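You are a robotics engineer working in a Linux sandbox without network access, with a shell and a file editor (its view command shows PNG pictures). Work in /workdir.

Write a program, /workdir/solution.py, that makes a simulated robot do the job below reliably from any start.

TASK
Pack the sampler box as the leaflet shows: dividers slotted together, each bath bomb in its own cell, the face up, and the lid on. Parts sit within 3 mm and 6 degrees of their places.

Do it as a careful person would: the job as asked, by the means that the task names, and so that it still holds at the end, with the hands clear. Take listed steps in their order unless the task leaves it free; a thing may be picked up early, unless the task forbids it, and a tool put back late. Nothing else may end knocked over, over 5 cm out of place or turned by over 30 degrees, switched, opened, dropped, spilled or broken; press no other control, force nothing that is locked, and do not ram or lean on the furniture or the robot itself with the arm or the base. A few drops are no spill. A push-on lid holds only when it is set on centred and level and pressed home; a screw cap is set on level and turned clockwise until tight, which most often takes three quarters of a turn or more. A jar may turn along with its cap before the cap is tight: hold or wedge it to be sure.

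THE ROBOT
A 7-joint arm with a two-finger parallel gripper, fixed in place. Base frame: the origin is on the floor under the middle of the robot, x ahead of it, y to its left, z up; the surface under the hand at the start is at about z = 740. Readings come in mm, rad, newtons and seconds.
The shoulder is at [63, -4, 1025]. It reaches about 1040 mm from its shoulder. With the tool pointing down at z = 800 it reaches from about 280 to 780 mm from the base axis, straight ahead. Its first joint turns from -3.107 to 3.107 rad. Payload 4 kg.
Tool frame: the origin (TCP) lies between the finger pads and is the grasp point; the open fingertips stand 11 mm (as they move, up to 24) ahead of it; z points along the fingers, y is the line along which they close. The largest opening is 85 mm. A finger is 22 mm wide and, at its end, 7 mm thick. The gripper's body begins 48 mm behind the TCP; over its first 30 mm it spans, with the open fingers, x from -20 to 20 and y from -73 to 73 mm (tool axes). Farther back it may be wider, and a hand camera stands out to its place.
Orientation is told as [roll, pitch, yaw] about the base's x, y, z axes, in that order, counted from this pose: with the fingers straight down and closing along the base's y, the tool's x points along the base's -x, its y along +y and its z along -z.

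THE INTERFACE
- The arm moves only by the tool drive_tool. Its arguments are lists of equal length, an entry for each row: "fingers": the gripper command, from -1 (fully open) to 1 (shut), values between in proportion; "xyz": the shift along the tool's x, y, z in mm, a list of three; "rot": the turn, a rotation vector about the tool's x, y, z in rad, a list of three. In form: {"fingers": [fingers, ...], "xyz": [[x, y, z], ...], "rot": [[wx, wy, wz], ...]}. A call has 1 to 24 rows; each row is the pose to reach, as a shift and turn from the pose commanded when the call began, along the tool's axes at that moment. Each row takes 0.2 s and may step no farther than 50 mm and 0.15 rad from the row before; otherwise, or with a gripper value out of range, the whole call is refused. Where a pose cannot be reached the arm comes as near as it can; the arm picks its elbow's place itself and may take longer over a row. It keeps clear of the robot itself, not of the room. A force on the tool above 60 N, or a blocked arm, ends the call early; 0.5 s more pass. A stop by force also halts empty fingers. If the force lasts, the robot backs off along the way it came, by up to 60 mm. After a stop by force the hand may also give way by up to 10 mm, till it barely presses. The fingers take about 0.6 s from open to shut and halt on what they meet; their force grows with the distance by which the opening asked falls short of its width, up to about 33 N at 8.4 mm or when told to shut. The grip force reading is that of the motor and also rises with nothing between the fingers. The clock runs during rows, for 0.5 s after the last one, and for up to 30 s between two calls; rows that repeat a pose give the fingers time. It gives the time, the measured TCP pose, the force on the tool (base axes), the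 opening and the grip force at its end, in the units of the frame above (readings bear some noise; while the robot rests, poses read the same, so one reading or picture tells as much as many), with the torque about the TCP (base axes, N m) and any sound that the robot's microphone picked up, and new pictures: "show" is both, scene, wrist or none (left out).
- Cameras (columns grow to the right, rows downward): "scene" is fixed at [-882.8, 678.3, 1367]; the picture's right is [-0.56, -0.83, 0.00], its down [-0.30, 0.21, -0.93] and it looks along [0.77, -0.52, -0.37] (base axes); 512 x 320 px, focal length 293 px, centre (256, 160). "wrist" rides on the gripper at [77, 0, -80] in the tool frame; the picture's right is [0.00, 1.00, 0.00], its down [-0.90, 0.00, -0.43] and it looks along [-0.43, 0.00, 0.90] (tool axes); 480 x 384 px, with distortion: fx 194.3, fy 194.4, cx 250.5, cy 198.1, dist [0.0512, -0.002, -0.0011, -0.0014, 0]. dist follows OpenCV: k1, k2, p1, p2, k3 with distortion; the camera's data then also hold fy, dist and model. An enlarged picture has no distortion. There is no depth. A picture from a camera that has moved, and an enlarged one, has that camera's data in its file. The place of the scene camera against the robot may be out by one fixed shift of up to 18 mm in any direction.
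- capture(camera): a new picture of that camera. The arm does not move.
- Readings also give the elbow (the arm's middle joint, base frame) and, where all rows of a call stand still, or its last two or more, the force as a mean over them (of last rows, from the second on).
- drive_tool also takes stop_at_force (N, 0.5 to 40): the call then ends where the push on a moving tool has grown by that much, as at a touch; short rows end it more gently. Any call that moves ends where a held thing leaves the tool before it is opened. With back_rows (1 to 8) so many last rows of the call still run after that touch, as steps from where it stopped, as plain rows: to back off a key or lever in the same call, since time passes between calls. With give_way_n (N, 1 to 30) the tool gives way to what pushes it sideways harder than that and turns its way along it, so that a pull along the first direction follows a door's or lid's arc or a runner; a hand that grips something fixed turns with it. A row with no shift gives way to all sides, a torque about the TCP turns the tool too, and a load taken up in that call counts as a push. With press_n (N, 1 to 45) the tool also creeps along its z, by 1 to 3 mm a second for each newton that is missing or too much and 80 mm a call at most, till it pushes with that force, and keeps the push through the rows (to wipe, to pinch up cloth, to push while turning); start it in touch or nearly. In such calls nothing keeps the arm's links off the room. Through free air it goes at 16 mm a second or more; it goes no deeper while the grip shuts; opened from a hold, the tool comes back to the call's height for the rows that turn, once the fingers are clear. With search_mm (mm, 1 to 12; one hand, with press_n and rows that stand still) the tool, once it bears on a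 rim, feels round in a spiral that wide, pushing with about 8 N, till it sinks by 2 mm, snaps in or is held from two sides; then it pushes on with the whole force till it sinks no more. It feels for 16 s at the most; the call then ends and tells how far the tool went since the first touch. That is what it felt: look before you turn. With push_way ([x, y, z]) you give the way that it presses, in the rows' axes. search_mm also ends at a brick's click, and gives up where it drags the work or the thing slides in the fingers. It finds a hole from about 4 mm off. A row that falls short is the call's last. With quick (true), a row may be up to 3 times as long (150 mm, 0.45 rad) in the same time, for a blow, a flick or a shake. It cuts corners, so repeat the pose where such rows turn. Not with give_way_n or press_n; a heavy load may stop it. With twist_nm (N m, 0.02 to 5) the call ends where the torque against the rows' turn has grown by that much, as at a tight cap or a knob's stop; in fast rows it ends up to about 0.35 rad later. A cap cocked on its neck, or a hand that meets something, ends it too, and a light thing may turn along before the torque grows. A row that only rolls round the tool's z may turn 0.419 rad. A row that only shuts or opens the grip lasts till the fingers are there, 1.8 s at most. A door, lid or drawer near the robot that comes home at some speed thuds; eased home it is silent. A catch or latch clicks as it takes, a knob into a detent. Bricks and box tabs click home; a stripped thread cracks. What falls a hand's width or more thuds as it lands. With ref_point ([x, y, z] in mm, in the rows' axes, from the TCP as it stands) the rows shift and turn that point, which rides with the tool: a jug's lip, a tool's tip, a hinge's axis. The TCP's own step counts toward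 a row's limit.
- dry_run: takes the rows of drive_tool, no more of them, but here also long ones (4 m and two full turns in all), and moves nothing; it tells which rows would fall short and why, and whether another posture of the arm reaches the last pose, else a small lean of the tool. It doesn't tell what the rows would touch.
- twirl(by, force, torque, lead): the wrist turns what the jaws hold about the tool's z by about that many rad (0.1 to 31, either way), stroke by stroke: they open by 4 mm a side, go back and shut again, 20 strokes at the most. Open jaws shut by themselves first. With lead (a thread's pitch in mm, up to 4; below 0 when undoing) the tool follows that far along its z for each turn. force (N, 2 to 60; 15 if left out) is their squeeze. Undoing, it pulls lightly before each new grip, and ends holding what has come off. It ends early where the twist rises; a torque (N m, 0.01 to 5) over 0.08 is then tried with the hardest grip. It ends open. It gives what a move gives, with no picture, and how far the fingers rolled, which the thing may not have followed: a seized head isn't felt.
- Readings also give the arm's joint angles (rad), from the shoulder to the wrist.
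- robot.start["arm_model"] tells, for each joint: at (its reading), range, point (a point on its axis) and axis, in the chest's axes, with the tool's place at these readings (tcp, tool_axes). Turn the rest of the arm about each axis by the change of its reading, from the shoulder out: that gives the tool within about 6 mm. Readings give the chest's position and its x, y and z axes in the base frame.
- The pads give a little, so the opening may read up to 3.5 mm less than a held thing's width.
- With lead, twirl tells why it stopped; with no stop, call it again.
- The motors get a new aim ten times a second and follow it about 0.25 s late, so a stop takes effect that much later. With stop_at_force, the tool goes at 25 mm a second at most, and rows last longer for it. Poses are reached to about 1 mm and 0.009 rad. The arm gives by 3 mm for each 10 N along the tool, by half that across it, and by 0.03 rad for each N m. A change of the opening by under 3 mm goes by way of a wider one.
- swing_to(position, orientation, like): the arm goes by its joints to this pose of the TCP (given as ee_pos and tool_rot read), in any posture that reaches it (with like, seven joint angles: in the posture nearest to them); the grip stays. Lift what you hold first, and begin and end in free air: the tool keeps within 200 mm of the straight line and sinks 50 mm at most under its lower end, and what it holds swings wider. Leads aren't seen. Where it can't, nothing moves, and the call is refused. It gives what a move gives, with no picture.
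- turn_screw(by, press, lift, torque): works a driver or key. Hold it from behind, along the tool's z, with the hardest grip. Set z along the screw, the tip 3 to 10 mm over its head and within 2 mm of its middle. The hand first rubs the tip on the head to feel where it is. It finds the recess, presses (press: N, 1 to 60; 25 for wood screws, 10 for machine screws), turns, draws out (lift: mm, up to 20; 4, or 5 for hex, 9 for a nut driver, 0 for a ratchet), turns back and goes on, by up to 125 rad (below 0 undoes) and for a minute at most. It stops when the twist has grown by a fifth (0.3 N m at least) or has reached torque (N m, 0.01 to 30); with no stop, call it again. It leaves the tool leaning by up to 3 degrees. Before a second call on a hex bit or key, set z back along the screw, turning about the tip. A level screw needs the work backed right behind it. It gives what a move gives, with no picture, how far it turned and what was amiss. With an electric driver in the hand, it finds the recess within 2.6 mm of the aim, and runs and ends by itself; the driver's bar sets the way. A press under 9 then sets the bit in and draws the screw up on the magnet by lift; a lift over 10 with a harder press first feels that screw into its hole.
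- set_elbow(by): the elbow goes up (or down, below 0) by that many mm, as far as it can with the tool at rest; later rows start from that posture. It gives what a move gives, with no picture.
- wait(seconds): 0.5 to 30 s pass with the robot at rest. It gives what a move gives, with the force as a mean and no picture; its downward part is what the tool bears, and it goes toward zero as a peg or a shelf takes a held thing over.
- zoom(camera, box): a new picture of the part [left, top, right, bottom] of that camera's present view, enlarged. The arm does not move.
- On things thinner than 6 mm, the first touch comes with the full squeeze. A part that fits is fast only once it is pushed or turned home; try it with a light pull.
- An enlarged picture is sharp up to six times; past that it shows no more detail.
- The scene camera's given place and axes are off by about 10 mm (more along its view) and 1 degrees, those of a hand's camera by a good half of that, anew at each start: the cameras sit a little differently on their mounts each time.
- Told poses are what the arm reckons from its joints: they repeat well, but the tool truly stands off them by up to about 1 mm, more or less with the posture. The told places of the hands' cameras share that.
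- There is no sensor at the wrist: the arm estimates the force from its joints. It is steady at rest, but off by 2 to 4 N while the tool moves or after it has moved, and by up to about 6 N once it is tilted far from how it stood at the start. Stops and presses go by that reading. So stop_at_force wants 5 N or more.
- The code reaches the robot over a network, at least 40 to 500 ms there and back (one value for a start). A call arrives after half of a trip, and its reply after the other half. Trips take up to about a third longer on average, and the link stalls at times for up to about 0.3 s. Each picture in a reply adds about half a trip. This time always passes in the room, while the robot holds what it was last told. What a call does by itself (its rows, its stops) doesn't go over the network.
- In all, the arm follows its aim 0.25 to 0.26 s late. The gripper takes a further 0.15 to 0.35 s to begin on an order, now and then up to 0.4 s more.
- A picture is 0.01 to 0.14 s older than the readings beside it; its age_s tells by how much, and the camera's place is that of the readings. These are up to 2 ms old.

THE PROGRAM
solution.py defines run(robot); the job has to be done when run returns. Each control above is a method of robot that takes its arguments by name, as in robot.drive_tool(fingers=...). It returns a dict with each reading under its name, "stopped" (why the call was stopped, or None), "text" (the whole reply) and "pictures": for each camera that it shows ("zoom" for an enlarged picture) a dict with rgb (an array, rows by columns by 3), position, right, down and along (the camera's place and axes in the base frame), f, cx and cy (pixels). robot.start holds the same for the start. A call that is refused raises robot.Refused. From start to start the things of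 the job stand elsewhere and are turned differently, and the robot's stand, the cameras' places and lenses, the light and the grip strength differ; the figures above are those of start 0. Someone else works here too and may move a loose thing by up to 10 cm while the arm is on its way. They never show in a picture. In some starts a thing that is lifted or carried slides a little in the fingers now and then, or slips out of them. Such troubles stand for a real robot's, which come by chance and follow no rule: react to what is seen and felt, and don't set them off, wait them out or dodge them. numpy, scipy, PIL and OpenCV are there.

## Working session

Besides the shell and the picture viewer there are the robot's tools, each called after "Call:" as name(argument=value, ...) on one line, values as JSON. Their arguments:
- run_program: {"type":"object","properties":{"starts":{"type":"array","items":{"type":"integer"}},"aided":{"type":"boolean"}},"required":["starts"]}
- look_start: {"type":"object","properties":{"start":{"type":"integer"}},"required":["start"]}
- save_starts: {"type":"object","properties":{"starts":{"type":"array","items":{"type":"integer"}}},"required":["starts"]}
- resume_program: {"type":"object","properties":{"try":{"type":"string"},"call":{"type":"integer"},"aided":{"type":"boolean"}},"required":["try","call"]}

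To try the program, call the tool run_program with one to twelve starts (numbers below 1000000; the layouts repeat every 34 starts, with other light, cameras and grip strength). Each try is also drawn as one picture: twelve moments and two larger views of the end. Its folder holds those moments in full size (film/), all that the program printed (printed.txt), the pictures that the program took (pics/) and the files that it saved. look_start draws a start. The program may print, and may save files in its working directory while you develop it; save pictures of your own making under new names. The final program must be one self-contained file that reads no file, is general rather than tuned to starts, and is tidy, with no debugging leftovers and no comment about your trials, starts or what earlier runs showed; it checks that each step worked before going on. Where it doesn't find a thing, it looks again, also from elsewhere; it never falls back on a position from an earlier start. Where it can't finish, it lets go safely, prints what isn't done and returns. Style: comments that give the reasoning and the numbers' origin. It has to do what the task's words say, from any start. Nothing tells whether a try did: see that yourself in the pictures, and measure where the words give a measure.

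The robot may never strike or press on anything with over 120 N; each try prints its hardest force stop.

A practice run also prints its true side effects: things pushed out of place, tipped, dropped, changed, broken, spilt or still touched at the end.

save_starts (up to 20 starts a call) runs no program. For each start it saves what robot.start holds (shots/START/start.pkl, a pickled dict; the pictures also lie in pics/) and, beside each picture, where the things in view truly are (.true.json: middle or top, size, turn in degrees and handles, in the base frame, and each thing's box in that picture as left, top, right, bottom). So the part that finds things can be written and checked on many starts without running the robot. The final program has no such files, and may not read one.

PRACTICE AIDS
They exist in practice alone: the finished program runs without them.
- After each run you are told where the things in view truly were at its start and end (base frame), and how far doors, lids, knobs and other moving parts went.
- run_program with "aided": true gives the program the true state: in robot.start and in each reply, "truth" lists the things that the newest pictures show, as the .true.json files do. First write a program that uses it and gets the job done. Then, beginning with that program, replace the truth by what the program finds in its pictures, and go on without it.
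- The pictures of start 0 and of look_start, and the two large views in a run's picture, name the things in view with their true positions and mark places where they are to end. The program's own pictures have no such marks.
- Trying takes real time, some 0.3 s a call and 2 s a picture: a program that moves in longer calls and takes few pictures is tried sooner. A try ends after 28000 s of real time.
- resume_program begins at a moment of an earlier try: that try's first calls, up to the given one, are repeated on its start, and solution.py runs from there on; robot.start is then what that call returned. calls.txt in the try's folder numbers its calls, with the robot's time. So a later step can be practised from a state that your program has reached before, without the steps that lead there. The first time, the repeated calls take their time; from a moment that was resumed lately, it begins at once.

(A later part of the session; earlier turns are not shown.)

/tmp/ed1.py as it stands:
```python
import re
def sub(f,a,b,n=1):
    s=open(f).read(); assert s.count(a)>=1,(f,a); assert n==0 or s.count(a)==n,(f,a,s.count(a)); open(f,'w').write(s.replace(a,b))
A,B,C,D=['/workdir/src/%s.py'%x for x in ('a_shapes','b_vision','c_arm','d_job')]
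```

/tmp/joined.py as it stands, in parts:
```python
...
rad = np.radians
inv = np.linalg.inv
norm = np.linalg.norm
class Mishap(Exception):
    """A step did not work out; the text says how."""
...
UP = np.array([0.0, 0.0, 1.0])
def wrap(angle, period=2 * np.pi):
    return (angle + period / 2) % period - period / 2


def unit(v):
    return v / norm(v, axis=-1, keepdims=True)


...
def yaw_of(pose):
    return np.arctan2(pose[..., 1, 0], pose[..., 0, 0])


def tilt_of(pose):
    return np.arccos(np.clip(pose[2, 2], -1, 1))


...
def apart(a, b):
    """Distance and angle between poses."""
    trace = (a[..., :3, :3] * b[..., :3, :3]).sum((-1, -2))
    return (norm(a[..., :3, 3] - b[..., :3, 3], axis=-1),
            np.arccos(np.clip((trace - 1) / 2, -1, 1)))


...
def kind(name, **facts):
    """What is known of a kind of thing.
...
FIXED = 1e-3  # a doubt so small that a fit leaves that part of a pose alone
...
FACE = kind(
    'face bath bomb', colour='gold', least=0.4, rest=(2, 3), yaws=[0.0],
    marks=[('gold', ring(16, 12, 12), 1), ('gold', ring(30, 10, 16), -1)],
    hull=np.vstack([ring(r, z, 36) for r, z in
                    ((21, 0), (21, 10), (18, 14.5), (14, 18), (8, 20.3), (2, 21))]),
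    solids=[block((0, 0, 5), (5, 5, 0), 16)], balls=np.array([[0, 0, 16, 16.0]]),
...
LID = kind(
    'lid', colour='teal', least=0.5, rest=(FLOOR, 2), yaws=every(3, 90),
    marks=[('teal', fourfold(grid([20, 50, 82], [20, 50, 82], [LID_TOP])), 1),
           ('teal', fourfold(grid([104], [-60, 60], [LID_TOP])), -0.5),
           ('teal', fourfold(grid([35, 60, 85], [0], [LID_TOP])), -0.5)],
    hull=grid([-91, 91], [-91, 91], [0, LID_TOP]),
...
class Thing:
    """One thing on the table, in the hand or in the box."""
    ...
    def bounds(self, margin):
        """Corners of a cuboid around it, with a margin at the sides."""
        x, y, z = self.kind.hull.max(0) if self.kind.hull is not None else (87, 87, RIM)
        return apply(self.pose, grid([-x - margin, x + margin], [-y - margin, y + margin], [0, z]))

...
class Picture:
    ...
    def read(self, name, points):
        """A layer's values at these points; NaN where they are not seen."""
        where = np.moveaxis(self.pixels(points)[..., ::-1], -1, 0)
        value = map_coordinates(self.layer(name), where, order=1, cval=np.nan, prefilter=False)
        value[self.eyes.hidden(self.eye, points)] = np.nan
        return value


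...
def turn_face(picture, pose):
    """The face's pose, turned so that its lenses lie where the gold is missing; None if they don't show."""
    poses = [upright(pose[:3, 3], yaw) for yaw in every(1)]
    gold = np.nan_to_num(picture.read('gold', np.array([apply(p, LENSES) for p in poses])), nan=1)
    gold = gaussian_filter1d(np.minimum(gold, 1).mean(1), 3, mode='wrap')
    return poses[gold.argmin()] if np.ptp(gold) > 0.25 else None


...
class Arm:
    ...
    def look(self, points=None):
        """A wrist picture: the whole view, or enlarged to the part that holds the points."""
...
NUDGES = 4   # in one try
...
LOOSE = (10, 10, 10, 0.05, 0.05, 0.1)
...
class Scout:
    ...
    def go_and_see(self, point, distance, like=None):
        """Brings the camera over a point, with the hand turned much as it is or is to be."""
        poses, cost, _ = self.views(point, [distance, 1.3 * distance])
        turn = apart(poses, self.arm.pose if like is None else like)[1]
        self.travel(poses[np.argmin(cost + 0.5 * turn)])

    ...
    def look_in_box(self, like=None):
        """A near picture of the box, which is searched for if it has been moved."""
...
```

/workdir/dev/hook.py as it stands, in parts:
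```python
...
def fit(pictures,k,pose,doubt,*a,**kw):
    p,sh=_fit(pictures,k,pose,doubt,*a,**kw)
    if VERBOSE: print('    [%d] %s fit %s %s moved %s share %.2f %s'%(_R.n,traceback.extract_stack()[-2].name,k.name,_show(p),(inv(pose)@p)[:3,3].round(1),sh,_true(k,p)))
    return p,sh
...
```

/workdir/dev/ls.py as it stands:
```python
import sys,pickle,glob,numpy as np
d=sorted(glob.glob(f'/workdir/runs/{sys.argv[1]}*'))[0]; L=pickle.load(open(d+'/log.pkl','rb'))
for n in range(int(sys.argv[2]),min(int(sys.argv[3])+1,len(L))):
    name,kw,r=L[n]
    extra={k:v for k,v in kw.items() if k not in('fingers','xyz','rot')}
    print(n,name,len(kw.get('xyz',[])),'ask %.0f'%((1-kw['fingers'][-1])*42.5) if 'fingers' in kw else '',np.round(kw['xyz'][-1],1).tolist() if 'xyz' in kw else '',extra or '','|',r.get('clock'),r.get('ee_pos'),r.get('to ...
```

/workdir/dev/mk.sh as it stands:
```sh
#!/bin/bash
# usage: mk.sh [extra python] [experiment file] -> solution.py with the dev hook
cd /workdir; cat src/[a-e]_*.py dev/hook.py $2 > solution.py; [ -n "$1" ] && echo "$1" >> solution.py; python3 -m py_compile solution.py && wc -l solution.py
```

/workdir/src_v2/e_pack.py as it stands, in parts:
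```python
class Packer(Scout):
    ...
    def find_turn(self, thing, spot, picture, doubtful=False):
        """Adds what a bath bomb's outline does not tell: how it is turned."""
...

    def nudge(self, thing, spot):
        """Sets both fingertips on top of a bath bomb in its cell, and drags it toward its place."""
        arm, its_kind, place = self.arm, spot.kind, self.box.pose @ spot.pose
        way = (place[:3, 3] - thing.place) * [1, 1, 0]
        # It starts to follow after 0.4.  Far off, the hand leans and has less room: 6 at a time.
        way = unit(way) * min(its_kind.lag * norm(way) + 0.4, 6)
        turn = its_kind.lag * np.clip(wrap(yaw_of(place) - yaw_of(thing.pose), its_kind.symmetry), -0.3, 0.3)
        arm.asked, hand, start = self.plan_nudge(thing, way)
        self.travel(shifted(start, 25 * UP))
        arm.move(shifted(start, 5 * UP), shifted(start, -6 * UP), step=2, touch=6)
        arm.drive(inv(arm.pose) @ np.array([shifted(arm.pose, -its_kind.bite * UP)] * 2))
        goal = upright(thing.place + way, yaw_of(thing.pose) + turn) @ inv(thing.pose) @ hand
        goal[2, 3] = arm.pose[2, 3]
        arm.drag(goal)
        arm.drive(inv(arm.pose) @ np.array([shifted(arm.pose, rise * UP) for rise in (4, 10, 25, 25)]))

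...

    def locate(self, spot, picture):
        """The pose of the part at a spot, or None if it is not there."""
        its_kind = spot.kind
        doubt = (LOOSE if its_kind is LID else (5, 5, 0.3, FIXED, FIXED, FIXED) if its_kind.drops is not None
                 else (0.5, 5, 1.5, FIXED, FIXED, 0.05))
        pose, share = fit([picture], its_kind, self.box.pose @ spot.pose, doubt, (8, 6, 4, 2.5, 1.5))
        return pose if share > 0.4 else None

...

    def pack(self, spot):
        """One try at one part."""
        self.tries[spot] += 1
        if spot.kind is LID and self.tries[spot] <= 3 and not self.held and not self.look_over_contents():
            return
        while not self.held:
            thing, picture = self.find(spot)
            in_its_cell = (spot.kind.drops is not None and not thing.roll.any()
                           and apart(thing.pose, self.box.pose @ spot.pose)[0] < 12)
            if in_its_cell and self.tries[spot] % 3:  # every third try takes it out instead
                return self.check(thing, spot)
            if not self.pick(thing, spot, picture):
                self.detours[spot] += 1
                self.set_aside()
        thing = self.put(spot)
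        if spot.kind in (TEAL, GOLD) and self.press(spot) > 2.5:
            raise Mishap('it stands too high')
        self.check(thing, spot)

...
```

```bash
cd /workdir; python3 - <<'E'
exec(open('/tmp/ed1.py').read()); E_='/workdir/src/e_pack.py'
sub(E_,'''    def nudge(self, thing, spot):
        """Sets both fingertips on top of a bath bomb in its cell, and drags it toward its place."""
''','''    def nudge(self, thing, spot, slack):
        """Sets both fingertips on top of a bath bomb in its cell, and drags it toward its place.

        slack: how far the hand goes before the bath bomb starts to follow.
        """
''')
sub(E_,'''        # It starts to follow after 0.4.  Far off, the hand leans and has less room: 6 at a time.
        way = unit(way) * min(its_kind.lag * norm(way) + 0.4, 6)
''','''        way = unit(way) * min(its_kind.lag * norm(way) + slack, 6)  # a cell has no room for longer drags
''')
s=open(E_).read()
i=s.index("    def locate(self, spot, picture):"); j=s.index("    def pack(self, spot):")
s=s[:i]+'''    def locate(self, spot):
        """From where the hand is: the pose of the part at a spot (None if it is not there), and the picture."""
        its_kind, place = spot.kind, self.box.pose @ spot.pose
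        doubt = (LOOSE if its_kind is LID else (5, 5, 0.3, FIXED, FIXED, FIXED) if its_kind.drops is not None
                 else (0.5, 5, 1.5, FIXED, FIXED, 0.05))
        picture = self.arm.look(Thing(its_kind, place).bounds(12))
        pose, share = fit([picture], its_kind, place, doubt, (8, 6, 4, 2.5, 1.5))
        return pose if share > 0.4 else None, picture

    def error(self, spot, pose):
        """How far a part is off its spot, as a share of the 3 mm and 6 degrees that are allowed."""
        off = inv(self.box.pose @ spot.pose) @ pose
        if spot.kind is LID:
            # Level and this low, it can only be around the box, which it may have shoved a little.
            return 0 if abs(off[2, 3]) < 3 and tilt_of(off) < rad(2.5) and norm(off[:2, 3]) < 10 else np.inf
        return max(norm(off[:2, 3]) / 3, abs(wrap(yaw_of(off), np.pi)) / rad(6))

    def check(self, thing, spot):
        """Books a part as packed once it is seen to lie well; a bath bomb is nudged till it does."""
        slack = 0.4
        for nudges in range(NUDGES + 1):
            if spot.kind is LID:
                self.go_and_see(self.box.place + 50 * UP, 230)
            else:
                self.look_in_box()
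            pose, picture = self.locate(spot)
            if pose is None:
                raise Mishap('it is not in its place')
            # A ball that stayed where it was has only rocked on its flat: the hand has to go further.
            stayed = nudges and spot.kind is not FACE and apart(pose, thing.pose)[0] < 1.2
            slack, thing.pose = slack + 1.2 if stayed else 0.4, pose
            self.find_turn(thing, spot, picture)
            if thing.roll.any():
                raise Mishap('it has rolled over')
            # The pictures are good to 0.15 of what is allowed.  The more nudges fail, the less is asked.
            self.errors[spot] = self.error(spot, thing.pose)
            if self.errors[spot] < (0.85 if spot.kind.drops is None else 0.6 + 0.03 * self.nudges[spot]):
                self.loose.remove(thing)
                self.packed.append(spot)
                return
            if spot.kind.drops is None or nudges == NUDGES:
                raise Mishap('it lies off its place')
            self.nudges[spot] += 1
            self.nudge(thing, spot, slack)

    def look_over_contents(self):
        """Before the lid hides them: tells whether the bath bombs still lie well, and books the others as loose."""
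        self.look_in_box()
        count = len(self.packed)
        for spot in [spot for spot in self.packed if spot.kind.drops is not None]:
            pose, picture = self.locate(spot)
            if pose is not None and spot.kind is FACE:
                pose = turn_face(picture, pose)
            if pose is None or self.error(spot, pose) > max(0.8, self.errors[spot] + 0.15):
                self.packed.remove(spot)
                self.loose.append(Thing(spot.kind, self.box.pose @ spot.pose))
                self.tries[spot] = 0
        return len(self.packed) == count

'''+s[j:]
open(E_,'w').write(s)
E
sed -i "s/' '.join(l.split(' E')\[1\]\[:4\] for l in _LOG\[max.*if l.startswith('  off')))/' '.join([l.split(' E')[1][:4] for l in _LOG if l.startswith('  off')][-10:]))/" dev/hook.py; grep -n "'nudges'" dev/hook.py; dev/mk.sh
```

```text
107:    if not EXPERIMENT: builtins.print('nudges',sum(' nudged ' in l for l in _LOG),'detours',sum('DETOUR' in l for l in _LOG),'rolls',sum('ROLL' in l for l in _LOG),'final',' '.join([l.split(' E')[1][:4] for l in _LOG if l.startswith('  off')][-10:]))
1749 solution.py
```

Call:
run_program(starts=[16,17,18,19,20,21,22,23,25,26,27,28], aided=true)

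```text
start 16: the program ran to its end; ended at 722 s after 395 calls; force stops 0; side effects: none; picture: runs/036_start16/film.png
truly, at the start (base frame, mm): sampler box middle [676.0, 311.0, 763.0], turned -40.0 degrees; card divider middle [733.0, 5.0, 758.0], turned -45.0 degrees; card divider middle [757.0, 28.0, 758.0], turned -45.0 degrees; card divider middle [780.0, 52.0, 758.0], turned -45.0 degrees; card divider middle [803.0, 75.0, 758.0], turned -45.0 degrees; mini bath bomb middle [523.0, 197.0, 758.0], turned -99.0 degrees; mini bath bomb middle [320.0, 432.0, 762.0], turned 163.0 degrees; mini bath bomb middle [287.0, 621.0, 758.0], turned -56.0 degrees; mini bath bomb middle [484.0, 532.0, 762.0], turned 53.0 degrees; mini face bath bomb middle [228.0, 510.0, 751.0], turned 148.0 degrees; mini bath bomb middle [535.0, 619.0, 759.0], turned -45.0 degrees; mini bath bomb middle [494.0, 274.0, 758.0], turned 165.0 degrees; mini bath bomb middle [457.0, 403.0, 762.0], turned -73.0 degrees; mini bath bomb middle [407.0, 461.0, 762.0], turned -164.0 degrees; sampler lid middle [890.0, 162.0, 765.0], turned -45.0 degrees; bath bomb pan middle [438.0, 487.0, 745.0], turned -45.0 degrees
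truly, at the end (base frame, mm): sampler box middle [675.0, 313.0, 763.0], turned -41.0 degrees; sampler lid middle [676.0, 313.0, 789.0], turned -41.0 degrees; bath bomb pan middle [438.0, 487.0, 745.0], turned -45.0 degrees; sampler leaflet middle [881.0, 482.0, 873.0], turned -44.0 degrees; divider pan middle [837.0, 109.0, 747.0], turned -45.0 degrees
nudges 7 detours 0 rolls 0 final 0.22 0.32 0.23 0.22 0.12 0.44 0.61 0.22 0.11 0.00
blue bath bomb: it slipped out of the fingers
The box is packed.
calls 395 pictures 134 clock 721.4 cpu 52

start 17: the program ran to its end; ended at 233 s after 142 calls; force stops 0; side effects: none; picture: runs/036_start17/film.png
truly, at the start (base frame, mm): sampler box middle [598.0, 407.0, 763.0], turned -52.0 degrees; card divider middle [678.0, 117.0, 758.0], turned -47.0 degrees; card divider middle [702.0, 140.0, 758.0], turned -47.0 degrees; card divider middle [726.0, 163.0, 758.0], turned -47.0 degrees; card divider middle [750.0, 185.0, 758.0], turned -47.0 degrees; mini bath bomb middle [421.0, 367.0, 758.0], turned -99.0 degrees; mini bath bomb middle [325.0, 492.0, 762.0], turned -98.0 degrees; mini bath bomb middle [450.0, 466.0, 758.0], turned 41.0 degrees; mini bath bomb middle [271.0, 773.0, 758.0], turned -59.0 degrees; mini face bath bomb middle [368.0, 407.0, 751.0], turned -55.0 degrees; mini bath bomb middle [500.0, 822.0, 758.0], turned 74.0 degrees; mini bath bomb middle [549.0, 242.0, 758.0], turned -34.0 degrees; mini bath bomb middle [380.0, 599.0, 762.0], turned -39.0 degrees; mini bath bomb middle [198.0, 737.0, 758.0], turned 121.0 degrees; sampler lid middle [839.0, 270.0, 765.0], turned -47.0 degrees
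truly, at the end (base frame, mm): sampler box middle [652.0, 425.0, 763.0], turned -53.0 degrees; card divider middle [629.0, 407.0, 758.0], turned -53.0 degrees; card divider middle [702.0, 140.0, 758.0], turned -47.0 degrees; card divider middle [726.0, 163.0, 758.0], turned -47.0 degrees; card divider middle [750.0, 185.0, 758.0], turned -47.0 degrees; mini bath bomb middle [421.0, 367.0, 758.0], turned -99.0 degrees; mini bath bomb middle [325.0, 492.0, 762.0], turned -98.0 degrees; mini bath bomb middle [450.0, 466.0, 758.0], turned 41.0 degrees; mini bath bomb middle [271.0, 773.0, 758.0], turned -59.0 degrees; mini face bath bomb middle [368.0, 407.0, 751.0], turned -55.0 degrees; mini bath bomb middle [500.0, 822.0, 758.0], turned 74.0 degrees; mini bath bomb middle [549.0, 242.0, 758.0], turned -34.0 degrees; mini bath bomb middle [380.0, 599.0, 762.0], turned -39.0 degrees; mini bath bomb middle [198.0, 737.0, 758.0], turned 121.0 degrees; sampler lid middle [839.0, 270.0, 765.0], turned -47.0 degrees; divider pan middle [785.0, 218.0, 747.0], turned -47.0 degrees
nudges 0 detours 0 rolls 0 final 0.37
teal divider: the hand finds no room for it
teal divider: the hand finds no room for it
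teal divider: the hand finds no room for it
teal divider: the hand finds no room for it
Not done: teal divider, gold divider, gold divider, pink bath bomb, blue bath bomb, green bath bomb, purple bath bomb, face bath bomb, purple bath bomb, green bath bomb, 
calls 142 pictures 56 clock 232.7 cpu 22

start 18: the program ran to its end; ended at 636 s after 374 calls; force stops 0; side effects: none; picture: runs/036_start18/film.png
truly, at the start (base frame, mm): sampler box middle [426.0, 230.0, 763.0], turned -6.0 degrees; card divider middle [543.0, -25.0, 758.0], turned -47.0 degrees; card divider middle [567.0, -3.0, 758.0], turned -47.0 degrees; card divider middle [591.0, 20.0, 758.0], turned -47.0 degrees; card divider middle [615.0, 43.0, 758.0], turned -47.0 degrees; mini bath bomb middle [297.0, 441.0, 762.0], turned 125.0 degrees; mini bath bomb middle [73.0, 562.0, 758.0], turned -57.0 degrees; mini bath bomb middle [151.0, 582.0, 758.0], turned 125.0 degrees; mini bath bomb middle [283.0, 324.0, 762.0], turned 19.0 degrees; mini face bath bomb middle [289.0, 578.0, 755.0], turned 170.0 degrees; mini bath bomb middle [185.0, 359.0, 762.0], turned -56.0 degrees; mini bath bomb middle [141.0, 421.0, 762.0], turned -10.0 degrees; mini bath bomb middle [378.0, 459.0, 762.0], turned -125.0 degrees; mini bath bomb middle [521.0, 399.0, 758.0], turned 43.0 degrees; sampler lid middle [704.0, 127.0, 765.0], turned -47.0 degrees; bath bomb pan middle [261.0, 452.0, 745.0], turned -45.0 degrees
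truly, at the end (base frame, mm): sampler box middle [459.0, 288.0, 763.0], turned -3.0 degrees; sampler lid middle [458.0, 288.0, 789.0], turned -3.0 degrees; bath bomb pan middle [261.0, 452.0, 745.0], turned -45.0 degrees; divider pan middle [650.0, 76.0, 747.0], turned -47.0 degrees; sampler leaflet middle [680.0, 464.0, 873.0], turned -43.0 degrees
nudges 3 detours 0 rolls 0 final 0.41 0.42 0.47 0.47 0.63 0.42 0.45 0.12 0.56 0.00
getting the bearings: the box is not where it was seen
The box is packed.
calls 374 pictures 128 clock 636.1 cpu 47

start 19: the program ran to its end; ended at 261 s after 115 calls; force stops 0; side effects: none; picture: runs/036_start19/film.png
truly, at the start (base frame, mm): sampler box middle [410.0, 259.0, 763.0], turned -50.0 degrees; card divider middle [616.0, 6.0, 758.0], turned -42.0 degrees; card divider middle [638.0, 31.0, 758.0], turned -42.0 degrees; card divider middle [660.0, 56.0, 758.0], turned -42.0 degrees; card divider middle [682.0, 80.0, 758.0], turned -42.0 degrees; mini bath bomb middle [351.0, 432.0, 762.0], turned -45.0 degrees; mini bath bomb middle [283.0, 325.0, 762.0], turned 132.0 degrees; mini bath bomb middle [113.0, 570.0, 758.0], turned -55.0 degrees; mini bath bomb middle [194.0, 349.0, 758.0], turned -89.0 degrees; mini bath bomb middle [387.0, 559.0, 762.0], turned -152.0 degrees; mini bath bomb middle [475.0, 448.0, 758.0], turned -118.0 degrees; mini bath bomb middle [558.0, 379.0, 761.0], turned 97.0 degrees; mini bath bomb middle [283.0, 410.0, 762.0], turned 40.0 degrees; sampler lid middle [764.0, 172.0, 765.0], turned -42.0 degrees; divider pan middle [714.0, 116.0, 747.0], turned -42.0 degrees
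truly, at the end (base frame, mm): sampler box middle [410.0, 259.0, 763.0], turned -50.0 degrees; card divider middle [616.0, 6.0, 758.0], turned -42.0 degrees; card divider middle [638.0, 31.0, 758.0], turned -42.0 degrees; card divider middle [660.0, 56.0, 758.0], turned -42.0 degrees; card divider middle [682.0, 80.0, 758.0], turned -42.0 degrees; mini bath bomb middle [351.0, 432.0, 762.0], turned -45.0 degrees; mini bath bomb middle [283.0, 325.0, 762.0], turned 132.0 degrees; mini bath bomb middle [113.0, 570.0, 758.0], turned -55.0 degrees; mini bath bomb middle [194.0, 349.0, 758.0], turned -89.0 degrees; mini face bath bomb middle [168.0, 649.0, 751.0], turned -66.0 degrees; mini bath bomb middle [387.0, 559.0, 762.0], turned -152.0 degrees; mini bath bomb middle [475.0, 448.0, 758.0], turned -118.0 degrees; mini bath bomb middle [558.0, 379.0, 761.0], turned 97.0 degrees; mini bath bomb middle [283.0, 410.0, 762.0], turned 40.0 degrees; sampler lid middle [764.0, 172.0, 765.0], turned -42.0 degrees
nudges 0 detours 0 rolls 0 final 
getting the bearings: the arm fell short of a pose
getting the bearings: row 1 steps farther than a row can; nothing moved
getting the bearings: row 1 steps farther than a row can; nothing moved
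getting the bearings: the arm fell short of a pose
Not done: nothing is packed.
calls 115 pictures 33 clock 260.3 cpu 7

start 20: the program ran to its end; ended at 641 s after 361 calls; force stops 0; side effects: none; picture: runs/036_start20/film.png
truly, at the start (base frame, mm): sampler box middle [680.0, 275.0, 763.0], turned -138.0 degrees; card divider middle [745.0, -86.0, 758.0], turned -45.0 degrees; card divider middle [768.0, -63.0, 758.0], turned -45.0 degrees; card divider middle [792.0, -40.0, 758.0], turned -45.0 degrees; card divider middle [815.0, -16.0, 758.0], turned -45.0 degrees; mini bath bomb middle [464.0, 145.0, 758.0], turned -137.0 degrees; mini bath bomb middle [307.0, 382.0, 762.0], turned 132.0 degrees; mini bath bomb middle [304.0, 564.0, 758.0], turned 40.0 degrees; mini bath bomb middle [334.0, 255.0, 758.0], turned 113.0 degrees; mini face bath bomb middle [514.0, 226.0, 751.0], turned -58.0 degrees; mini bath bomb middle [505.0, 415.0, 762.0], turned -19.0 degrees; mini bath bomb middle [409.0, 397.0, 762.0], turned 69.0 degrees; mini bath bomb middle [460.0, 327.0, 762.0], turned -105.0 degrees; sampler lid middle [903.0, 70.0, 765.0], turned -45.0 degrees; bath bomb pan middle [444.0, 424.0, 745.0], turned -44.0 degrees; red air hose middle [347.0, 701.0, 751.0]
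truly, at the end (base frame, mm): sampler box middle [681.0, 274.0, 763.0], turned -135.0 degrees; sampler lid middle [681.0, 275.0, 789.0], turned -46.0 degrees; bath bomb pan middle [444.0, 424.0, 745.0], turned -44.0 degrees; sampler leaflet middle [875.0, 432.0, 873.0], turned -48.0 degrees; divider pan middle [849.0, 17.0, 747.0], turned -45.0 degrees
nudges 1 detours 1 rolls 1 final 0.45 0.33 0.36 0.60 0.18 0.51 0.51 0.27 0.11 0.00
blue bath bomb: it slipped out of the fingers
pink bath bomb: it slipped out of the fingers
The box is packed.
calls 361 pictures 124 clock 640.3 cpu 44

start 21: the program ran to its end; ended at 597 s after 339 calls; force stops 0; side effects: none; picture: runs/036_start21/film.png
truly, at the start (base frame, mm): sampler box middle [623.0, 267.0, 763.0], turned -130.0 degrees; card divider middle [667.0, -81.0, 758.0], turned -45.0 degrees; card divider middle [691.0, -58.0, 758.0], turned -45.0 degrees; card divider middle [714.0, -34.0, 758.0], turned -45.0 degrees; card divider middle [737.0, -11.0, 758.0], turned -45.0 degrees; mini bath bomb middle [456.0, 119.0, 758.0], turned -79.0 degrees; mini bath bomb middle [182.0, 363.0, 758.0], turned -70.0 degrees; mini bath bomb middle [233.0, 579.0, 758.0], turned 152.0 degrees; mini bath bomb middle [474.0, 561.0, 758.0], turned 31.0 degrees; mini face bath bomb middle [406.0, 640.0, 751.0], turned -69.0 degrees; mini bath bomb middle [404.0, 177.0, 758.0], turned -103.0 degrees; mini bath bomb middle [148.0, 449.0, 758.0], turned -163.0 degrees; mini bath bomb middle [441.0, 466.0, 762.0], turned 86.0 degrees; mini bath bomb middle [330.0, 511.0, 762.0], turned -108.0 degrees; sampler lid middle [823.0, 77.0, 765.0], turned -45.0 degrees; bath bomb pan middle [367.0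, 416.0, 745.0], turned -45.0 degrees
truly, at the end (base frame, mm): sampler box middle [627.0, 267.0, 763.0], turned -126.0 degrees; sampler lid middle [629.0, 267.0, 789.0], turned -36.0 degrees; sampler leaflet middle [776.0, 452.0, 873.0], turned -44.0 degrees; bath bomb pan middle [367.0, 416.0, 745.0], turned -45.0 degrees; divider pan middle [770.0, 23.0, 747.0], turned -45.0 degrees
nudges 2 detours 0 rolls 0 final 0.63 0.36 0.18 0.56 0.27 0.38 0.35 0.09 0.33 0.00
purple bath bomb: it does not lie as it was seen
The box is packed.
calls 339 pictures 120 clock 596.6 cpu 43

start 22: the program ran to its end; ended at 618 s after 346 calls; force stops 0; side effects: none; picture: runs/036_start22/film.png
truly, at the start (base frame, mm): sampler box middle [520.0, 307.0, 763.0], turned 101.0 degrees; card divider middle [592.0, 5.0, 758.0], turned -45.0 degrees; card divider middle [662.0, 75.0, 758.0], turned -45.0 degrees; mini bath bomb middle [457.0, 114.0, 758.0], turned 30.0 degrees; mini bath bomb middle [80.0, 604.0, 758.0], turned -16.0 degrees; mini bath bomb middle [177.0, 478.0, 762.0], turned -72.0 degrees; mini bath bomb middle [426.0, 667.0, 758.0], turned -53.0 degrees; mini face bath bomb middle [79.0, 504.0, 751.0], turned -144.0 degrees; mini bath bomb middle [201.0, 619.0, 758.0], turned 115.0 degrees; mini bath bomb middle [306.0, 270.0, 758.0], turned 174.0 degrees; mini bath bomb middle [297.0, 590.0, 762.0], turned 2.0 degrees; mini bath bomb middle [428.0, 535.0, 762.0], turned 14.0 degrees; sampler lid middle [749.0, 162.0, 765.0], turned -45.0 degrees; bath bomb pan middle [296.0, 487.0, 745.0], turned -45.0 degrees
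truly, at the end (base frame, mm): sampler box middle [520.0, 305.0, 763.0], turned 102.0 degrees; sampler lid middle [520.0, 306.0, 789.0], turned 13.0 degrees; divider pan middle [695.0, 108.0, 747.0], turned -45.0 degrees; bath bomb pan middle [296.0, 487.0, 745.0], turned -45.0 degrees; sampler leaflet middle [686.0, 537.0, 873.0], turned -44.0 degrees
nudges 2 detours 0 rolls 0 final 0.27 0.40 0.10 0.60 0.24 0.25 0.03 0.49 0.07 0.00
green bath bomb: it does not lie as it was seen
The box is packed.
calls 346 pictures 120 clock 617.6 cpu 44

start 23: the program ran to its end; ended at 707 s after 379 calls; force stops 0; side effects: none; picture: runs/036_start23/film.png
truly, at the start (base frame, mm): sampler box middle [544.0, 262.0, 763.0], turned -137.0 degrees; card divider middle [569.0, -53.0, 758.0], turned -49.0 degrees; card divider middle [593.0, -31.0, 758.0], turned -49.0 degrees; card divider middle [618.0, -9.0, 758.0], turned -49.0 degrees; card divider middle [643.0, 13.0, 758.0], turned -49.0 degrees; mini bath bomb middle [428.0, 127.0, 758.0], turned -162.0 degrees; mini bath bomb middle [253.0, 457.0, 762.0], turned -107.0 degrees; mini bath bomb middle [323.0, 514.0, 762.0], turned 35.0 degrees; mini bath bomb middle [479.0, 406.0, 758.0], turned 78.0 degrees; mini face bath bomb middle [207.0, 381.0, 755.0], turned -151.0 degrees; mini bath bomb middle [109.0, 554.0, 758.0], turned -22.0 degrees; mini bath bomb middle [460.0, 489.0, 758.0], turned 51.0 degrees; mini bath bomb middle [378.0, 459.0, 762.0], turned -125.0 degrees; mini bath bomb middle [425.0, 587.0, 758.0], turned 165.0 degrees; sampler lid middle [735.0, 94.0, 765.0], turned -49.0 degrees; divider pan middle [679.0, 44.0, 747.0], turned -49.0 degrees
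truly, at the end (base frame, mm): sampler box middle [546.0, 262.0, 763.0], turned -135.0 degrees; sampler lid middle [547.0, 263.0, 789.0], turned -45.0 degrees; sampler leaflet middle [705.0, 452.0, 873.0], turned -44.0 degrees; bath bomb pan middle [261.0, 452.0, 745.0], turned -45.0 degrees; divider pan middle [680.0, 45.0, 747.0], turned -49.0 degrees
nudges 6 detours 0 rolls 0 final 0.46 0.19 0.13 0.08 0.09 0.48 0.51 0.49 0.28 0.00
teal divider: no place was found to look from
teal divider: no place was found to look from
teal divider: no place was found to look from
The box is packed.
calls 379 pictures 130 clock 707.0 cpu 48

start 25: the program ran to its end; ended at 612 s after 371 calls; force stops 0; side effects: none; picture: runs/036_start25/film.png
truly, at the start (base frame, mm): sampler box middle [634.0, 336.0, 763.0], turned 126.0 degrees; card divider middle [658.0, 4.0, 758.0], turned -44.0 degrees; card divider middle [681.0, 28.0, 758.0], turned -44.0 degrees; card divider middle [704.0, 52.0, 758.0], turned -44.0 degrees; card divider middle [727.0, 75.0, 758.0], turned -44.0 degrees; mini bath bomb middle [389.0, 506.0, 762.0], turned -41.0 degrees; mini bath bomb middle [274.0, 351.0, 759.0], turned -24.0 degrees; mini bath bomb middle [359.0, 385.0, 762.0], turned -101.0 degrees; mini bath bomb middle [537.0, 129.0, 758.0], turned -63.0 degrees; mini face bath bomb middle [435.0, 462.0, 755.0], turned -40.0 degrees; mini bath bomb middle [186.0, 607.0, 758.0], turned -20.0 degrees; mini bath bomb middle [509.0, 519.0, 762.0], turned 44.0 degrees; mini bath bomb middle [582.0, 659.0, 758.0], turned -117.0 degrees; mini bath bomb middle [298.0, 528.0, 762.0], turned -33.0 degrees; sampler lid middle [813.0, 163.0, 765.0], turned -44.0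 degrees; bath bomb pan middle [367.0, 487.0, 745.0], turned -45.0 degrees
truly, at the end (base frame, mm): sampler box middle [635.0, 333.0, 763.0], turned 125.0 degrees; sampler lid middle [636.0, 333.0, 789.0], turned -55.0 degrees; bath bomb pan middle [367.0, 487.0, 745.0], turned -45.0 degrees; sampler leaflet middle [836.0, 473.0, 873.0], turned -42.0 degrees; divider pan middle [760.0, 109.0, 747.0], turned -44.0 degrees; hexagon mould plunger middle [520.0, 488.0, 546.0], turned -25.0 degrees; mould board middle [678.0, 409.0, 523.0], turned -45.0 degrees; round mould plunger middle [757.0, 252.0, 546.0], turned -45.0 degrees
nudges 5 detours 0 rolls 0 final 0.47 0.54 0.40 0.29 0.54 0.21 0.56 0.26 0.42 0.00
blue bath bomb: it slipped out of the fingers
The box is packed.
calls 371 pictures 127 clock 611.9 cpu 49

start 26: the program ran to its end; ended at 601 s after 345 calls; force stops 0; side effects: none; picture: runs/036_start26/film.png
truly, at the start (base frame, mm): sampler box middle [680.0, 272.0, 763.0], turned -23.0 degrees; card divider middle [733.0, -66.0, 758.0], turned -45.0 degrees; card divider middle [757.0, -42.0, 758.0], turned -45.0 degrees; card divider middle [780.0, -19.0, 758.0], turned -45.0 degrees; card divider middle [803.0, 4.0, 758.0], turned -45.0 degrees; mini bath bomb middle [582.0, 98.0, 758.0], turned 90.0 degrees; mini bath bomb middle [497.0, 185.0, 758.0], turned -163.0 degrees; mini bath bomb middle [390.0, 220.0, 758.0], turned 41.0 degrees; mini bath bomb middle [268.0, 519.0, 758.0], turned -29.0 degrees; mini face bath bomb middle [364.0, 436.0, 755.0], turned 151.0 degrees; mini bath bomb middle [569.0, 515.0, 759.0], turned 19.0 degrees; mini bath bomb middle [307.0, 375.0, 762.0], turned -119.0 degrees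; mini bath bomb middle [517.0, 457.0, 762.0], turned 169.0 degrees; mini bath bomb middle [578.0, 414.0, 762.0], turned -69.0 degrees; sampler lid middle [890.0, 91.0, 765.0], turned -45.0 degrees; divider pan middle [837.0, 38.0, 747.0], turned -45.0 degrees
truly, at the end (base frame, mm): sampler box middle [681.0, 269.0, 763.0], turned -25.0 degrees; sampler lid middle [681.0, 270.0, 789.0], turned -25.0 degrees; bath bomb pan middle [438.0, 416.0, 745.0], turned -45.0 degrees; sampler leaflet middle [852.0, 448.0, 873.0], turned -44.0 degrees; divider pan middle [838.0, 38.0, 747.0], turned -45.0 degrees
nudges 4 detours 0 rolls 0 final 0.36 0.40 0.12 0.19 0.11 0.61 0.60 0.36 0.07 0.00
The box is packed.
calls 345 pictures 120 clock 600.9 cpu 43

start 27: the program ran to its end; ended at 1088 s after 599 calls; force stops 0; side effects: none; picture: runs/036_start27/film.png
truly, at the start (base frame, mm): sampler box middle [643.0, 242.0, 763.0], turned 134.0 degrees; card divider middle [677.0, -91.0, 758.0], turned -46.0 degrees; card divider middle [700.0, -68.0, 758.0], turned -46.0 degrees; card divider middle [724.0, -45.0, 758.0], turned -46.0 degrees; card divider middle [747.0, -22.0, 758.0], turned -46.0 degrees; mini bath bomb middle [330.0, 187.0, 758.0], turned 40.0 degrees; mini bath bomb middle [385.0, 578.0, 762.0], turned -63.0 degrees; mini bath bomb middle [257.0, 397.0, 762.0], turned -98.0 degrees; mini face bath bomb middle [166.0, 473.0, 751.0], turned -159.0 degrees; mini bath bomb middle [500.0, 558.0, 758.0], turned 24.0 degrees; mini bath bomb middle [464.0, 109.0, 758.0], turned 23.0 degrees; mini bath bomb middle [361.0, 404.0, 762.0], turned 82.0 degrees; mini bath bomb middle [422.0, 187.0, 758.0], turned 93.0 degrees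; sampler lid middle [835.0, 64.0, 765.0], turned -46.0 degrees; bath bomb pan middle [367.0, 416.0, 745.0], turned -45.0 degrees; red air hose middle [276.0, 701.0, 751.0]
truly, at the end (base frame, mm): sampler box middle [644.0, 248.0, 763.0], turned 132.0 degrees; sampler lid middle [645.0, 248.0, 789.0], turned -48.0 degrees; sampler leaflet middle [812.0, 402.0, 873.0], turned -44.0 degrees; bath bomb pan middle [367.0, 416.0, 745.0], turned -45.0 degrees; divider pan middle [783.0, 13.0, 747.0], turned -46.0 degrees
nudges 15 detours 0 rolls 0 final 0.10 0.52 0.28 0.47 0.53 0.17 0.46 0.09 0.02 0.00
green bath bomb: the box had been moved
green bath bomb: it does not go in
green bath bomb: it slipped out of the fingers
face bath bomb: it lies off its place
The box is packed.
calls 599 pictures 232 clock 1087.8 cpu 87

start 28: the program ran to its end; ended at 745 s after 339 calls; force stops 0; side effects: none; picture: runs/036_start28/film.png
truly, at the start (base frame, mm): sampler box middle [517.0, 267.0, 763.0], turned 114.0 degrees; card divider middle [627.0, -30.0, 758.0], turned -45.0 degrees; card divider middle [651.0, -7.0, 758.0], turned -45.0 degrees; card divider middle [674.0, 16.0, 758.0], turned -45.0 degrees; card divider middle [697.0, 40.0, 758.0], turned -45.0 degrees; mini bath bomb middle [393.0, 417.0, 762.0], turned -70.0 degrees; mini bath bomb middle [360.0, 521.0, 762.0], turned 123.0 degrees; mini bath bomb middle [494.0, 468.0, 762.0], turned -45.0 degrees; mini bath bomb middle [233.0, 490.0, 762.0], turned -120.0 degrees; mini face bath bomb middle [450.0, 614.0, 751.0], turned 27.0 degrees; mini bath bomb middle [142.0, 512.0, 758.0], turned 102.0 degrees; mini bath bomb middle [291.0, 414.0, 762.0], turned 140.0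 degrees; mini bath bomb middle [190.0, 609.0, 758.0], turned -130.0 degrees; mini bath bomb middle [632.0, 372.0, 758.0], turned -27.0 degrees; sampler lid middle [784.0, 127.0, 765.0], turned -45.0 degrees; bath bomb pan middle [332.0, 452.0, 745.0], turned -45.0 degrees
truly, at the end (base frame, mm): sampler box middle [513.0, 265.0, 763.0], turned 115.0 degrees; sampler lid middle [513.0, 266.0, 789.0], turned 25.0 degrees; divider pan middle [730.0, 73.0, 747.0], turned -45.0 degrees; bath bomb pan middle [332.0, 452.0, 745.0], turned -45.0 degrees; sampler leaflet middle [762.0, 470.0, 873.0], turned -39.0 degrees
nudges 2 detours 0 rolls 0 final 0.37 0.48 0.38 0.33 0.25 0.57 0.34 0.49 0.20 0.00
The box is packed.
calls 339 pictures 114 clock 744.4 cpu 40
```

```bash
cd /workdir; cut -c1-330 runs/036_start17/log.txt | grep -v "calibrate fit" | head -50
```

```text
    [12] find_leaflet fit leaflet (740.3 684.8 739.6|-41.4 t0.0) moved [-2.4  4.4 -0.4] share 0.35 
getting the bearings: the box is not where it was seen
    [42] find_leaflet fit leaflet (740.4 683.6 739.5|-41.7 t0.0) moved [ 4.7  1.1 -0.5] share 0.21 
    [59] find_leaflet fit leaflet (736.9 683.8 739.8|-41.4 t0.0) moved [-0.   1.2  0.3] share 0.40 err [   4.9    7.8 -122.7] yaw -41.0 tilt 0
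bearings t=107 mount [ 2.2  6.3 -5.2] box (651.9 425.2 739.5|127.1 t0.0) leaflet (736.9 683.8 739.8|-41.4 t0.0) [('lid', 0.87, 841, 272), ('face', 0.68, 367, 407), ('pink', 0.91, 421, 368), ('pink', 0.88, 199, 737), ('blue', 0.75, 325, 494), ('blue', 0.74, 379, 599), ('gree', 0.84, 550, 242), ('gree', 0.83, 451, 467), ('purp', 0
    [63] examine fit teal divider (678.6 117.1 743.4|133.4 t0.0) moved [-3.  -0.5 -0.1] share 0.99 err [ 0.6  0.1 -0.6] yaw -47.0 tilt 0
    [65] pick fit teal divider (677.7 117.8 743.3|133.5 t0.0) moved [ 1.1  0.1 -0.1] share 0.99 err [-0.3  0.8 -0.7] yaw -47.0 tilt 0
  [68] picked  teal divider (678 118 817 h-47 p-0 r0) gap 2.9 q3 0.18
    [70] measure_held fit teal divider (650.0 424.5 805.2|126.9 t0.5) moved [-0.2 -0.5 -0. ] share 0.67 err [-0.1  0.4 -0.8] yaw -53.0 tilt 0
    [70] measure_box fit box (651.5 425.2 739.1|127.1 t0.0) moved [ 0.2  0.3 -0.4] share 0.99 err [-0.5  0.2 -0.9] yaw -53.0 tilt 0
  [72] let go (-0 29 42 h-180 p-0 r0) part (-0.5 27.9 3.8|-0.1 t0.4) gap 2.9
  pressed 0.3
    [79] measure_box fit box (651.5 425.2 739.3|127.1 t0.0) moved [-0.  -0.1 -0.3] share 1.00 err [-0.5  0.2 -0.7] yaw -53.0 tilt 0
    [80] locate fit teal divider (628.1 407.4 743.9|127.1 t0.0) moved [-0.   1.1  0.4] share 0.64 err [-0.9  0.4 -0.1] yaw -53.0 tilt 0
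  off teal divider [0 0] [-0.   1.1  0.4] yaw -0.0 E0.37 err [-0.1  1.1 -0.5] yaw -53.0 tilt 0
[80] t=152 PACKED teal divider
    [82] examine fit teal divider (702.7 139.8 743.4|133.4 t0.0) moved [ 0.2  0.4 -0.1] share 0.96 err [ 0.7 -0.2 -0.6] yaw -47.0 tilt 0
teal divider: the hand finds no room for it
    [85] examine fit teal divider (702.5 139.9 743.5|133.4 t0.0) moved [ 0.2  0.1 -0.1] share 0.97 err [ 0.5 -0.1 -0.5] yaw -47.0 tilt 0
teal divider: the hand finds no room for it
    [88] examine fit teal divider (702.5 139.7 743.4|133.4 t0.0) moved [-0.2  0.2 -0.1] share 0.97 err [ 0.5 -0.3 -0.6] yaw -47.0 tilt 0
teal divider: the hand finds no room for it
    [100] find_leaflet fit leaflet (737.4 683.1 739.4|-41.3 t0.0) moved [ 0.9  1.  -0.1] share 0.42 
    [102] measure_box fit box (651.7 425.2 739.3|127.1 t0.0) moved [-0.1 -0.1 -0.2] share 1.00 err [-0.3  0.2 -0.7] yaw -53.0 tilt 0
    [104] examine fit teal divider (701.5 141.0 743.4|133.4 t0.0) moved [-2.3  0.2 -0.1] share 0.97 err [-0.5  1.  -0.6] yaw -47.0 tilt 0
teal divider: the hand finds no room for it
    [111] examine fit teal divider (702.6 140.0 743.4|133.4 t0.0) moved [ 0.4  0.3 -0.1] share 0.96 err [ 0.6  0.  -0.6] yaw -47.0 tilt 0
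teal divider: the hand finds no room for it
    [114] examine fit teal divider (784.1 214.9 743.5|134.0 t0.0) moved [ 0. -0.  0.] share 0.00 err [34.1 29.9 -0.5] yaw -47.0 tilt 0
    [118] examine fit teal divider (702.6 140.2 743.4|133.4 t0.0) moved [ 0.6  0.1 -0.1] share 0.99 err [ 0.6  0.2 -0.6] yaw -47.0 tilt 0
teal divider: the hand finds no room for it
    [130] find_leaflet fit leaflet (737.0 683.1 739.7|-41.4 t0.0) moved [0.5 0.8 0.2] share 0.42 
    [132] measure_box fit box (651.7 425.0 739.3|127.1 t0.0) moved [-0.1  0.1 -0.3] share 1.00 err [-0.3  0.  -0.7] yaw -53.0 tilt 0
    [134] examine fit teal divider (702.4 139.9 743.4|133.4 t0.0) moved [-3.8  0.3 -0.1] share 0.97 err [ 0.4 -0.1 -0.6] yaw -47.0 tilt 0
teal divider: the hand finds no room for it
    [141] examine fit teal divider (702.6 139.8 743.4|133.4 t0.0) moved [-3.9  0.2 -0.1] share 0.99 err [ 0.6 -0.2 -0.6] yaw -47.0 tilt 0
teal divider: the hand finds no room for it
Not done: teal divider, gold divider, gold divider, pink bath bomb, blue bath bomb, green bath bomb, purple bath bomb, face bath bomb, purple bath bomb, green bath bomb, blue bath bomb, pink bath bomb, lid
calls 142 pictures 56 clock 232.7 cpu 22
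```

```bash
cd /workdir; cut -c1-200 runs/036_start19/log.txt | head -40; python3 dev/ls.py 036_start19 1 34 | grep -v "zoom\|capture" | cut -c1-200
```

```text
    [12] find_leaflet fit leaflet (696.4 475.2 739.9|47.7 t0.0) moved [ 1.2  1.9 -0.1] share 0.46 
    [15] calibrate fit box (411.8 257.3 727.3|130.0 t0.5) moved [  9.1  -3.9 -12.7] share 1.00 err [  1.9  -1.5 -12.7] yaw -50.0 tilt 0
    [17] calibrate fit box (417.8 255.2 731.4|129.8 t0.7) moved [-7.9  2.6 -8.6] share 1.00 err [ 7.7 -3.5 -8.6] yaw -50.0 tilt 0
    [20] calibrate fit box (408.0 266.2 729.4|129.7 t0.7) moved [  4.8   5.  -10.6] share 0.99 err [ -2.2   7.2 -10.6] yaw -50.0 tilt 0
    [22] calibrate fit box (412.9 264.4 728.8|129.9 t0.5) moved [ -5.5  -4.5 -11.2] share 0.98 err [  2.7   5.4 -11.2] yaw -50.0 tilt 0
    [25] calibrate fit box (405.5 262.9 728.5|130.0 t0.5) moved [  0.7  -8.1 -11.5] share 1.00 err [ -4.5   3.7 -11.5] yaw -50.0 tilt 0
    [28] calibrate fit box (400.7 256.2 731.1|129.8 t0.6) moved [ 5.2  2.5 -8.9] share 0.99 err [-9.1 -3.  -8.9] yaw -50.0 tilt 0
      [29]  [('out of reach, approached as far as the arm can', 'row 7 (row 7: joint 1 at its end (1 is at the shoulder); short by 9.0 mm and 0.035 rad)')] [455.5, 247.6, 895.9] [1.5, -0.3, -1.2] 85.3
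      [30]  [('out of reach, approached as far as the arm can', 'row 1 (row 1: joint 1 at its end (1 is at the shoulder); short by 25.0 mm and 0.14 rad)')] [456.5, 248.1, 895.3] [0.8, -1.0, -0.6] 85.3
getting the bearings: the arm fell short of a pose
      [40]  [('out of reach, approached as far as the arm can', 'row 5 (row 5: joint 1 at its end (1 is at the shoulder); short by 13.0 mm and 0.017 rad)')] [407.9, 408.7, 1130.7] [1.2, -2.1, 0.5] 85.
      [41]  [('out of reach, approached as far as the arm can', 'row 1 (row 1: joint 1 at its end (1 is at the shoulder); short by 14.0 mm and 0.017 rad)')] [407.8, 408.9, 1130.9] [1.7, -2.4, 0.1] 85.
getting the bearings: the arm fell short of a pose
      [52]  [('out of reach, approached as far as the arm can', 'row 2 (row 2: joint 1 at its end (1 is at the shoulder); short by 6.0 mm and 0.017 rad)')] [283.3, 411.9, 1130.9] [-0.8, -1.4, -0.1] 85
getting the bearings: row 1 steps farther than a row can; nothing moved
      [64]  [('out of reach, approached as far as the arm can', 'row 4 (row 4: joint 1 at its end (1 is at the shoulder); short by 30.0 mm and 0.052 rad)')] [342.0, 411.2, 1131.7] [-0.2, -1.7, 0.2] 85
getting the bearings: row 1 steps farther than a row can; nothing moved
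      [76]  [('out of reach, approached as far as the arm can', 'row 5 (row 5: joint 1 at its end (1 is at the shoulder); short by 15.0 mm and 0.017 rad)')] [407.5, 407.1, 1130.9] [-0.2, -2.5, -1.2] 8
      [77]  [('out of reach, approached as far as the arm can', 'row 1 (row 1: joint 1 at its end (1 is at the shoulder); short by 17.0 mm and 0.035 rad)')] [407.4, 406.9, 1131.0] [0.2, -2.8, -1.3] 85
getting the bearings: the arm fell short of a pose
      [88]  [('out of reach, approached as far as the arm can', 'row 2 (row 2: joint 1 at its end (1 is at the shoulder); short by 8.0 mm and 0.017 rad)')] [283.3, 410.6, 1131.8] [-1.1, -1.0, 0.7] 85.
getting the bearings: row 1 steps farther than a row can; nothing moved
      [100]  [('out of reach, approached as far as the arm can', 'row 4 (row 4: joint 1 at its end (1 is at the shoulder); short by 32.0 mm and 0.052 rad)')] [341.9, 409.8, 1130.2] [-1.5, -1.8, -1.5] 
getting the bearings: row 1 steps farther than a row can; nothing moved
      [112]  [('out of reach, approached as far as the arm can', 'row 5 (row 5: joint 1 at its end (1 is at the shoulder); short by 15.0 mm and 0.017 rad)')] [407.4, 406.9, 1130.7] [-1.2, -1.6, -1.0] 
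      [113]  [('out of reach, approached as far as the arm can', 'row 1 (row 1: joint 1 at its end (1 is at the shoulder); short by 17.0 mm and 0.035 rad)')] [407.5, 407.1, 1131.1] [-0.4, -1.9, -0.4] 
getting the bearings: the arm fell short of a pose
Not done: nothing is packed.
calls 115 pictures 33 clock 260.3 cpu 7
1 drive_tool 3 ask 85 [0.0, 0.0, -48.5]  | 1.3 [423.1, 179.3, 1130.7] [0.0, -0.002, 0.0] F [1.1, -1.4, -1.1] T [0.22, 0.31, 0.0] gap 85.3 0.0 
2 swing_to 0   {'position': [488.36372017945064, 37.47696938149302, 1130.0], 'orientation': [0.0, 0.3141592653589793, -3.0543261909900763], 'like': [0.08726646259971649, 0.2, 0, 1.4, 0, 1.1, 0]} | 9.8
3 drive_tool 2 ask 85 [0.1, 0.2, 0.5]  | 11.1 [488.2, 37.4, 1129.3] [-0.007, 0.316, -3.061] F [-0.6, -2.5, 0.4] T [0.22, 0.11, 0.02] gap 85.3 0.0 
5 drive_tool 8 ask 85 [126.3, -205.9, 42.0]  | 14.4 [603.8, 253.7, 1129.8] [0.004, 0.52, -2.704] F [-0.3, -1.5, 0.3] T [0.21, 0.09, -0.02] gap 85.3 0.0 
7 drive_tool 8 ask 85 [-169.8, -146.8, -98.1]  | 17.6 [363.9, 303.7, 1129.9] [0.005, 0.316, -2.353] F [-0.8, -2.1, -0.2] T [0.37, -0.11, 0.19] gap 85.3 0.1 
9 drive_tool 8 ask 85 [128.2, -205.1, 40.8]  | 20.8 [313.5, 543.9, 1131.1] [-0.007, 0.527, -2.012] F [0.5, -1.5, -0.6] T [0.26, 0.19, 0.02] gap 85.3 0.1 
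11 drive_tool 8 ask 85 [-170.6, -146.7, -97.0]  | 23.9 [97.9, 427.0, 1129.2] [0.007, 0.316, -1.655] F [0.2, -0.5, -0.5] T [0.2, -0.02, -0.01] gap 85.3 0.0 
13 drive_tool 24 ask 85 [-163.0, 271.3, 63.4]  | 32.6 [357.0, 269.2, 1019.1] [0.255, 0.096, 2.127] F [0.4, -1.3, 0.0] T [0.14, 0.08, -0.02] gap 85.3 0.0 
14 drive_tool 12 ask 85 [113.4, -72.1, 40.7]  | 36.0 [470.8, 201.2, 973.1] [0.346, -0.005, 1.054] F [0.7, -1.1, -0.7] T [0.3, 0.17, 0.04] gap 85.3 0.1 
16 drive_tool 16 ask 85 [-136.8, 172.4, 85.9]  | 40.8 [371.6, 414.8, 951.7] [0.004, 0.522, 1.836] F [-1.1, -1.1, 0.4] T [0.21, -0.13, 0.07] gap 85.3 0.1 
18 drive_tool 19 ask 85 [163.9, -23.6, 37.0]  | 46.2 [436.4, 266.2, 1001.5] [-0.004, -0.204, 3.141] F [0.4, -0.7, -0.4] T [0.1, 0.02, 0.04] gap 85.3 0.2 
19 set_elbow 0   {'by': 200} | 47.8 [436.5, 266.3, 1001.7] [-0.004, -0.204, 3.14] F [1.3, -1.1, 0.2] T [0.13, 0.14, 0.0] gap 85.3 0.1 
21 drive_tool 16 ask 85 [-69.4, -1.9, 179.5]  | 52.6 [331.3, 268.2, 840.5] [0.346, 0.517, -2.62] F [-1.9, -1.3, 0.7] T [0.2, -0.09, -0.02] gap 85.3 0.0 
23 drive_tool 16 ask 85 [20.8, 161.6, -75.9]  | 60.0 [355.8, 136.7, 960.4] [0.352, 0.346, -1.305] F [-0.2, -1.8, 1.0] T [0.26, 0.18, -0.04] gap 85.3 0.1 
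24 set_elbow 0   {'by': 200} | 62.6 [355.8, 136.6, 960.4] [0.352, 0.344, -1.307] F [-0.4, -1.4, -0.2] T [0.18, -0.01, 0.18] gap 85.3 0.0 
26 drive_tool 14 ask 85 [-2.0, 181.6, 76.1]  | 67.5 [545.4, 189.1, 951.6] [-0.002, 0.527, -0.527] F [1.9, -0.9, -0.8] T [0.26, 0.39, 0.07] gap 85.3 0.1 
27 set_elbow 0   {'by': 200} | 69.3 [545.5, 189.3, 951.9] [0.0, 0.525, -0.527] F [1.6, -1.0, -1.0] T [0.32, 0.31, 0.14] gap 85.3 0.1 
29 drive_tool 13 ask 85 [98.3, 41.3, 162.0]  | 74.8 [455.5, 247.6, 895.9] [-0.178, 0.227, -0.279] F [1.5, -0.3, -1.2] T [0.1, 0.19, -0.02] gap 85.3 0.0 
30 drive_tool 24 ask 85 [39.4, 56.7, 35.5]  | 75.9 [456.5, 248.1, 895.3] [-0.185, 0.222, -0.289] F [0.8, -1.0, -0.6] T [0.12, 0.09, -0.01] gap 85.3 0.1 
31 drive_tool 24 ask 85 [-52.9, -282.2, -184.5]  | 81.7 [485.6, -15.3, 1110.8] [-0.019, 0.312, -2.995] F [-0.9, -0.3, 0.3] T [0.0, -0.12, -0.01] gap 85.3 0.0 
32 drive_tool 4 ask 85 [5.4, 22.0, -18.8]  | 83.4 [488.6, -37.9, 1129.5] [0.0, 0.312, 3.058] F [-2.2, -1.8, 0.0] T [0.18, -0.26, 0.07] gap 85.3 0.1 
33 set_elbow 0   {'by': 200} | 84.8 [488.7, -38.0, 1129.6] [0.0, 0.312, 3.058] F [-0.3, -2.5, -0.2] T [0.3, -0.02, 0.07] gap 85.3 0.1 
34 drive_tool 2 ask 85 [-0.2, -0.5, -0.5]  | 86.1 [488.5, -36.9, 1129.4] [0.0, 0.312, 3.058] F [-0.3, -2.3, -0.6] T [0.26, -0.02, 0.1] gap 85.3 0.3 
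```

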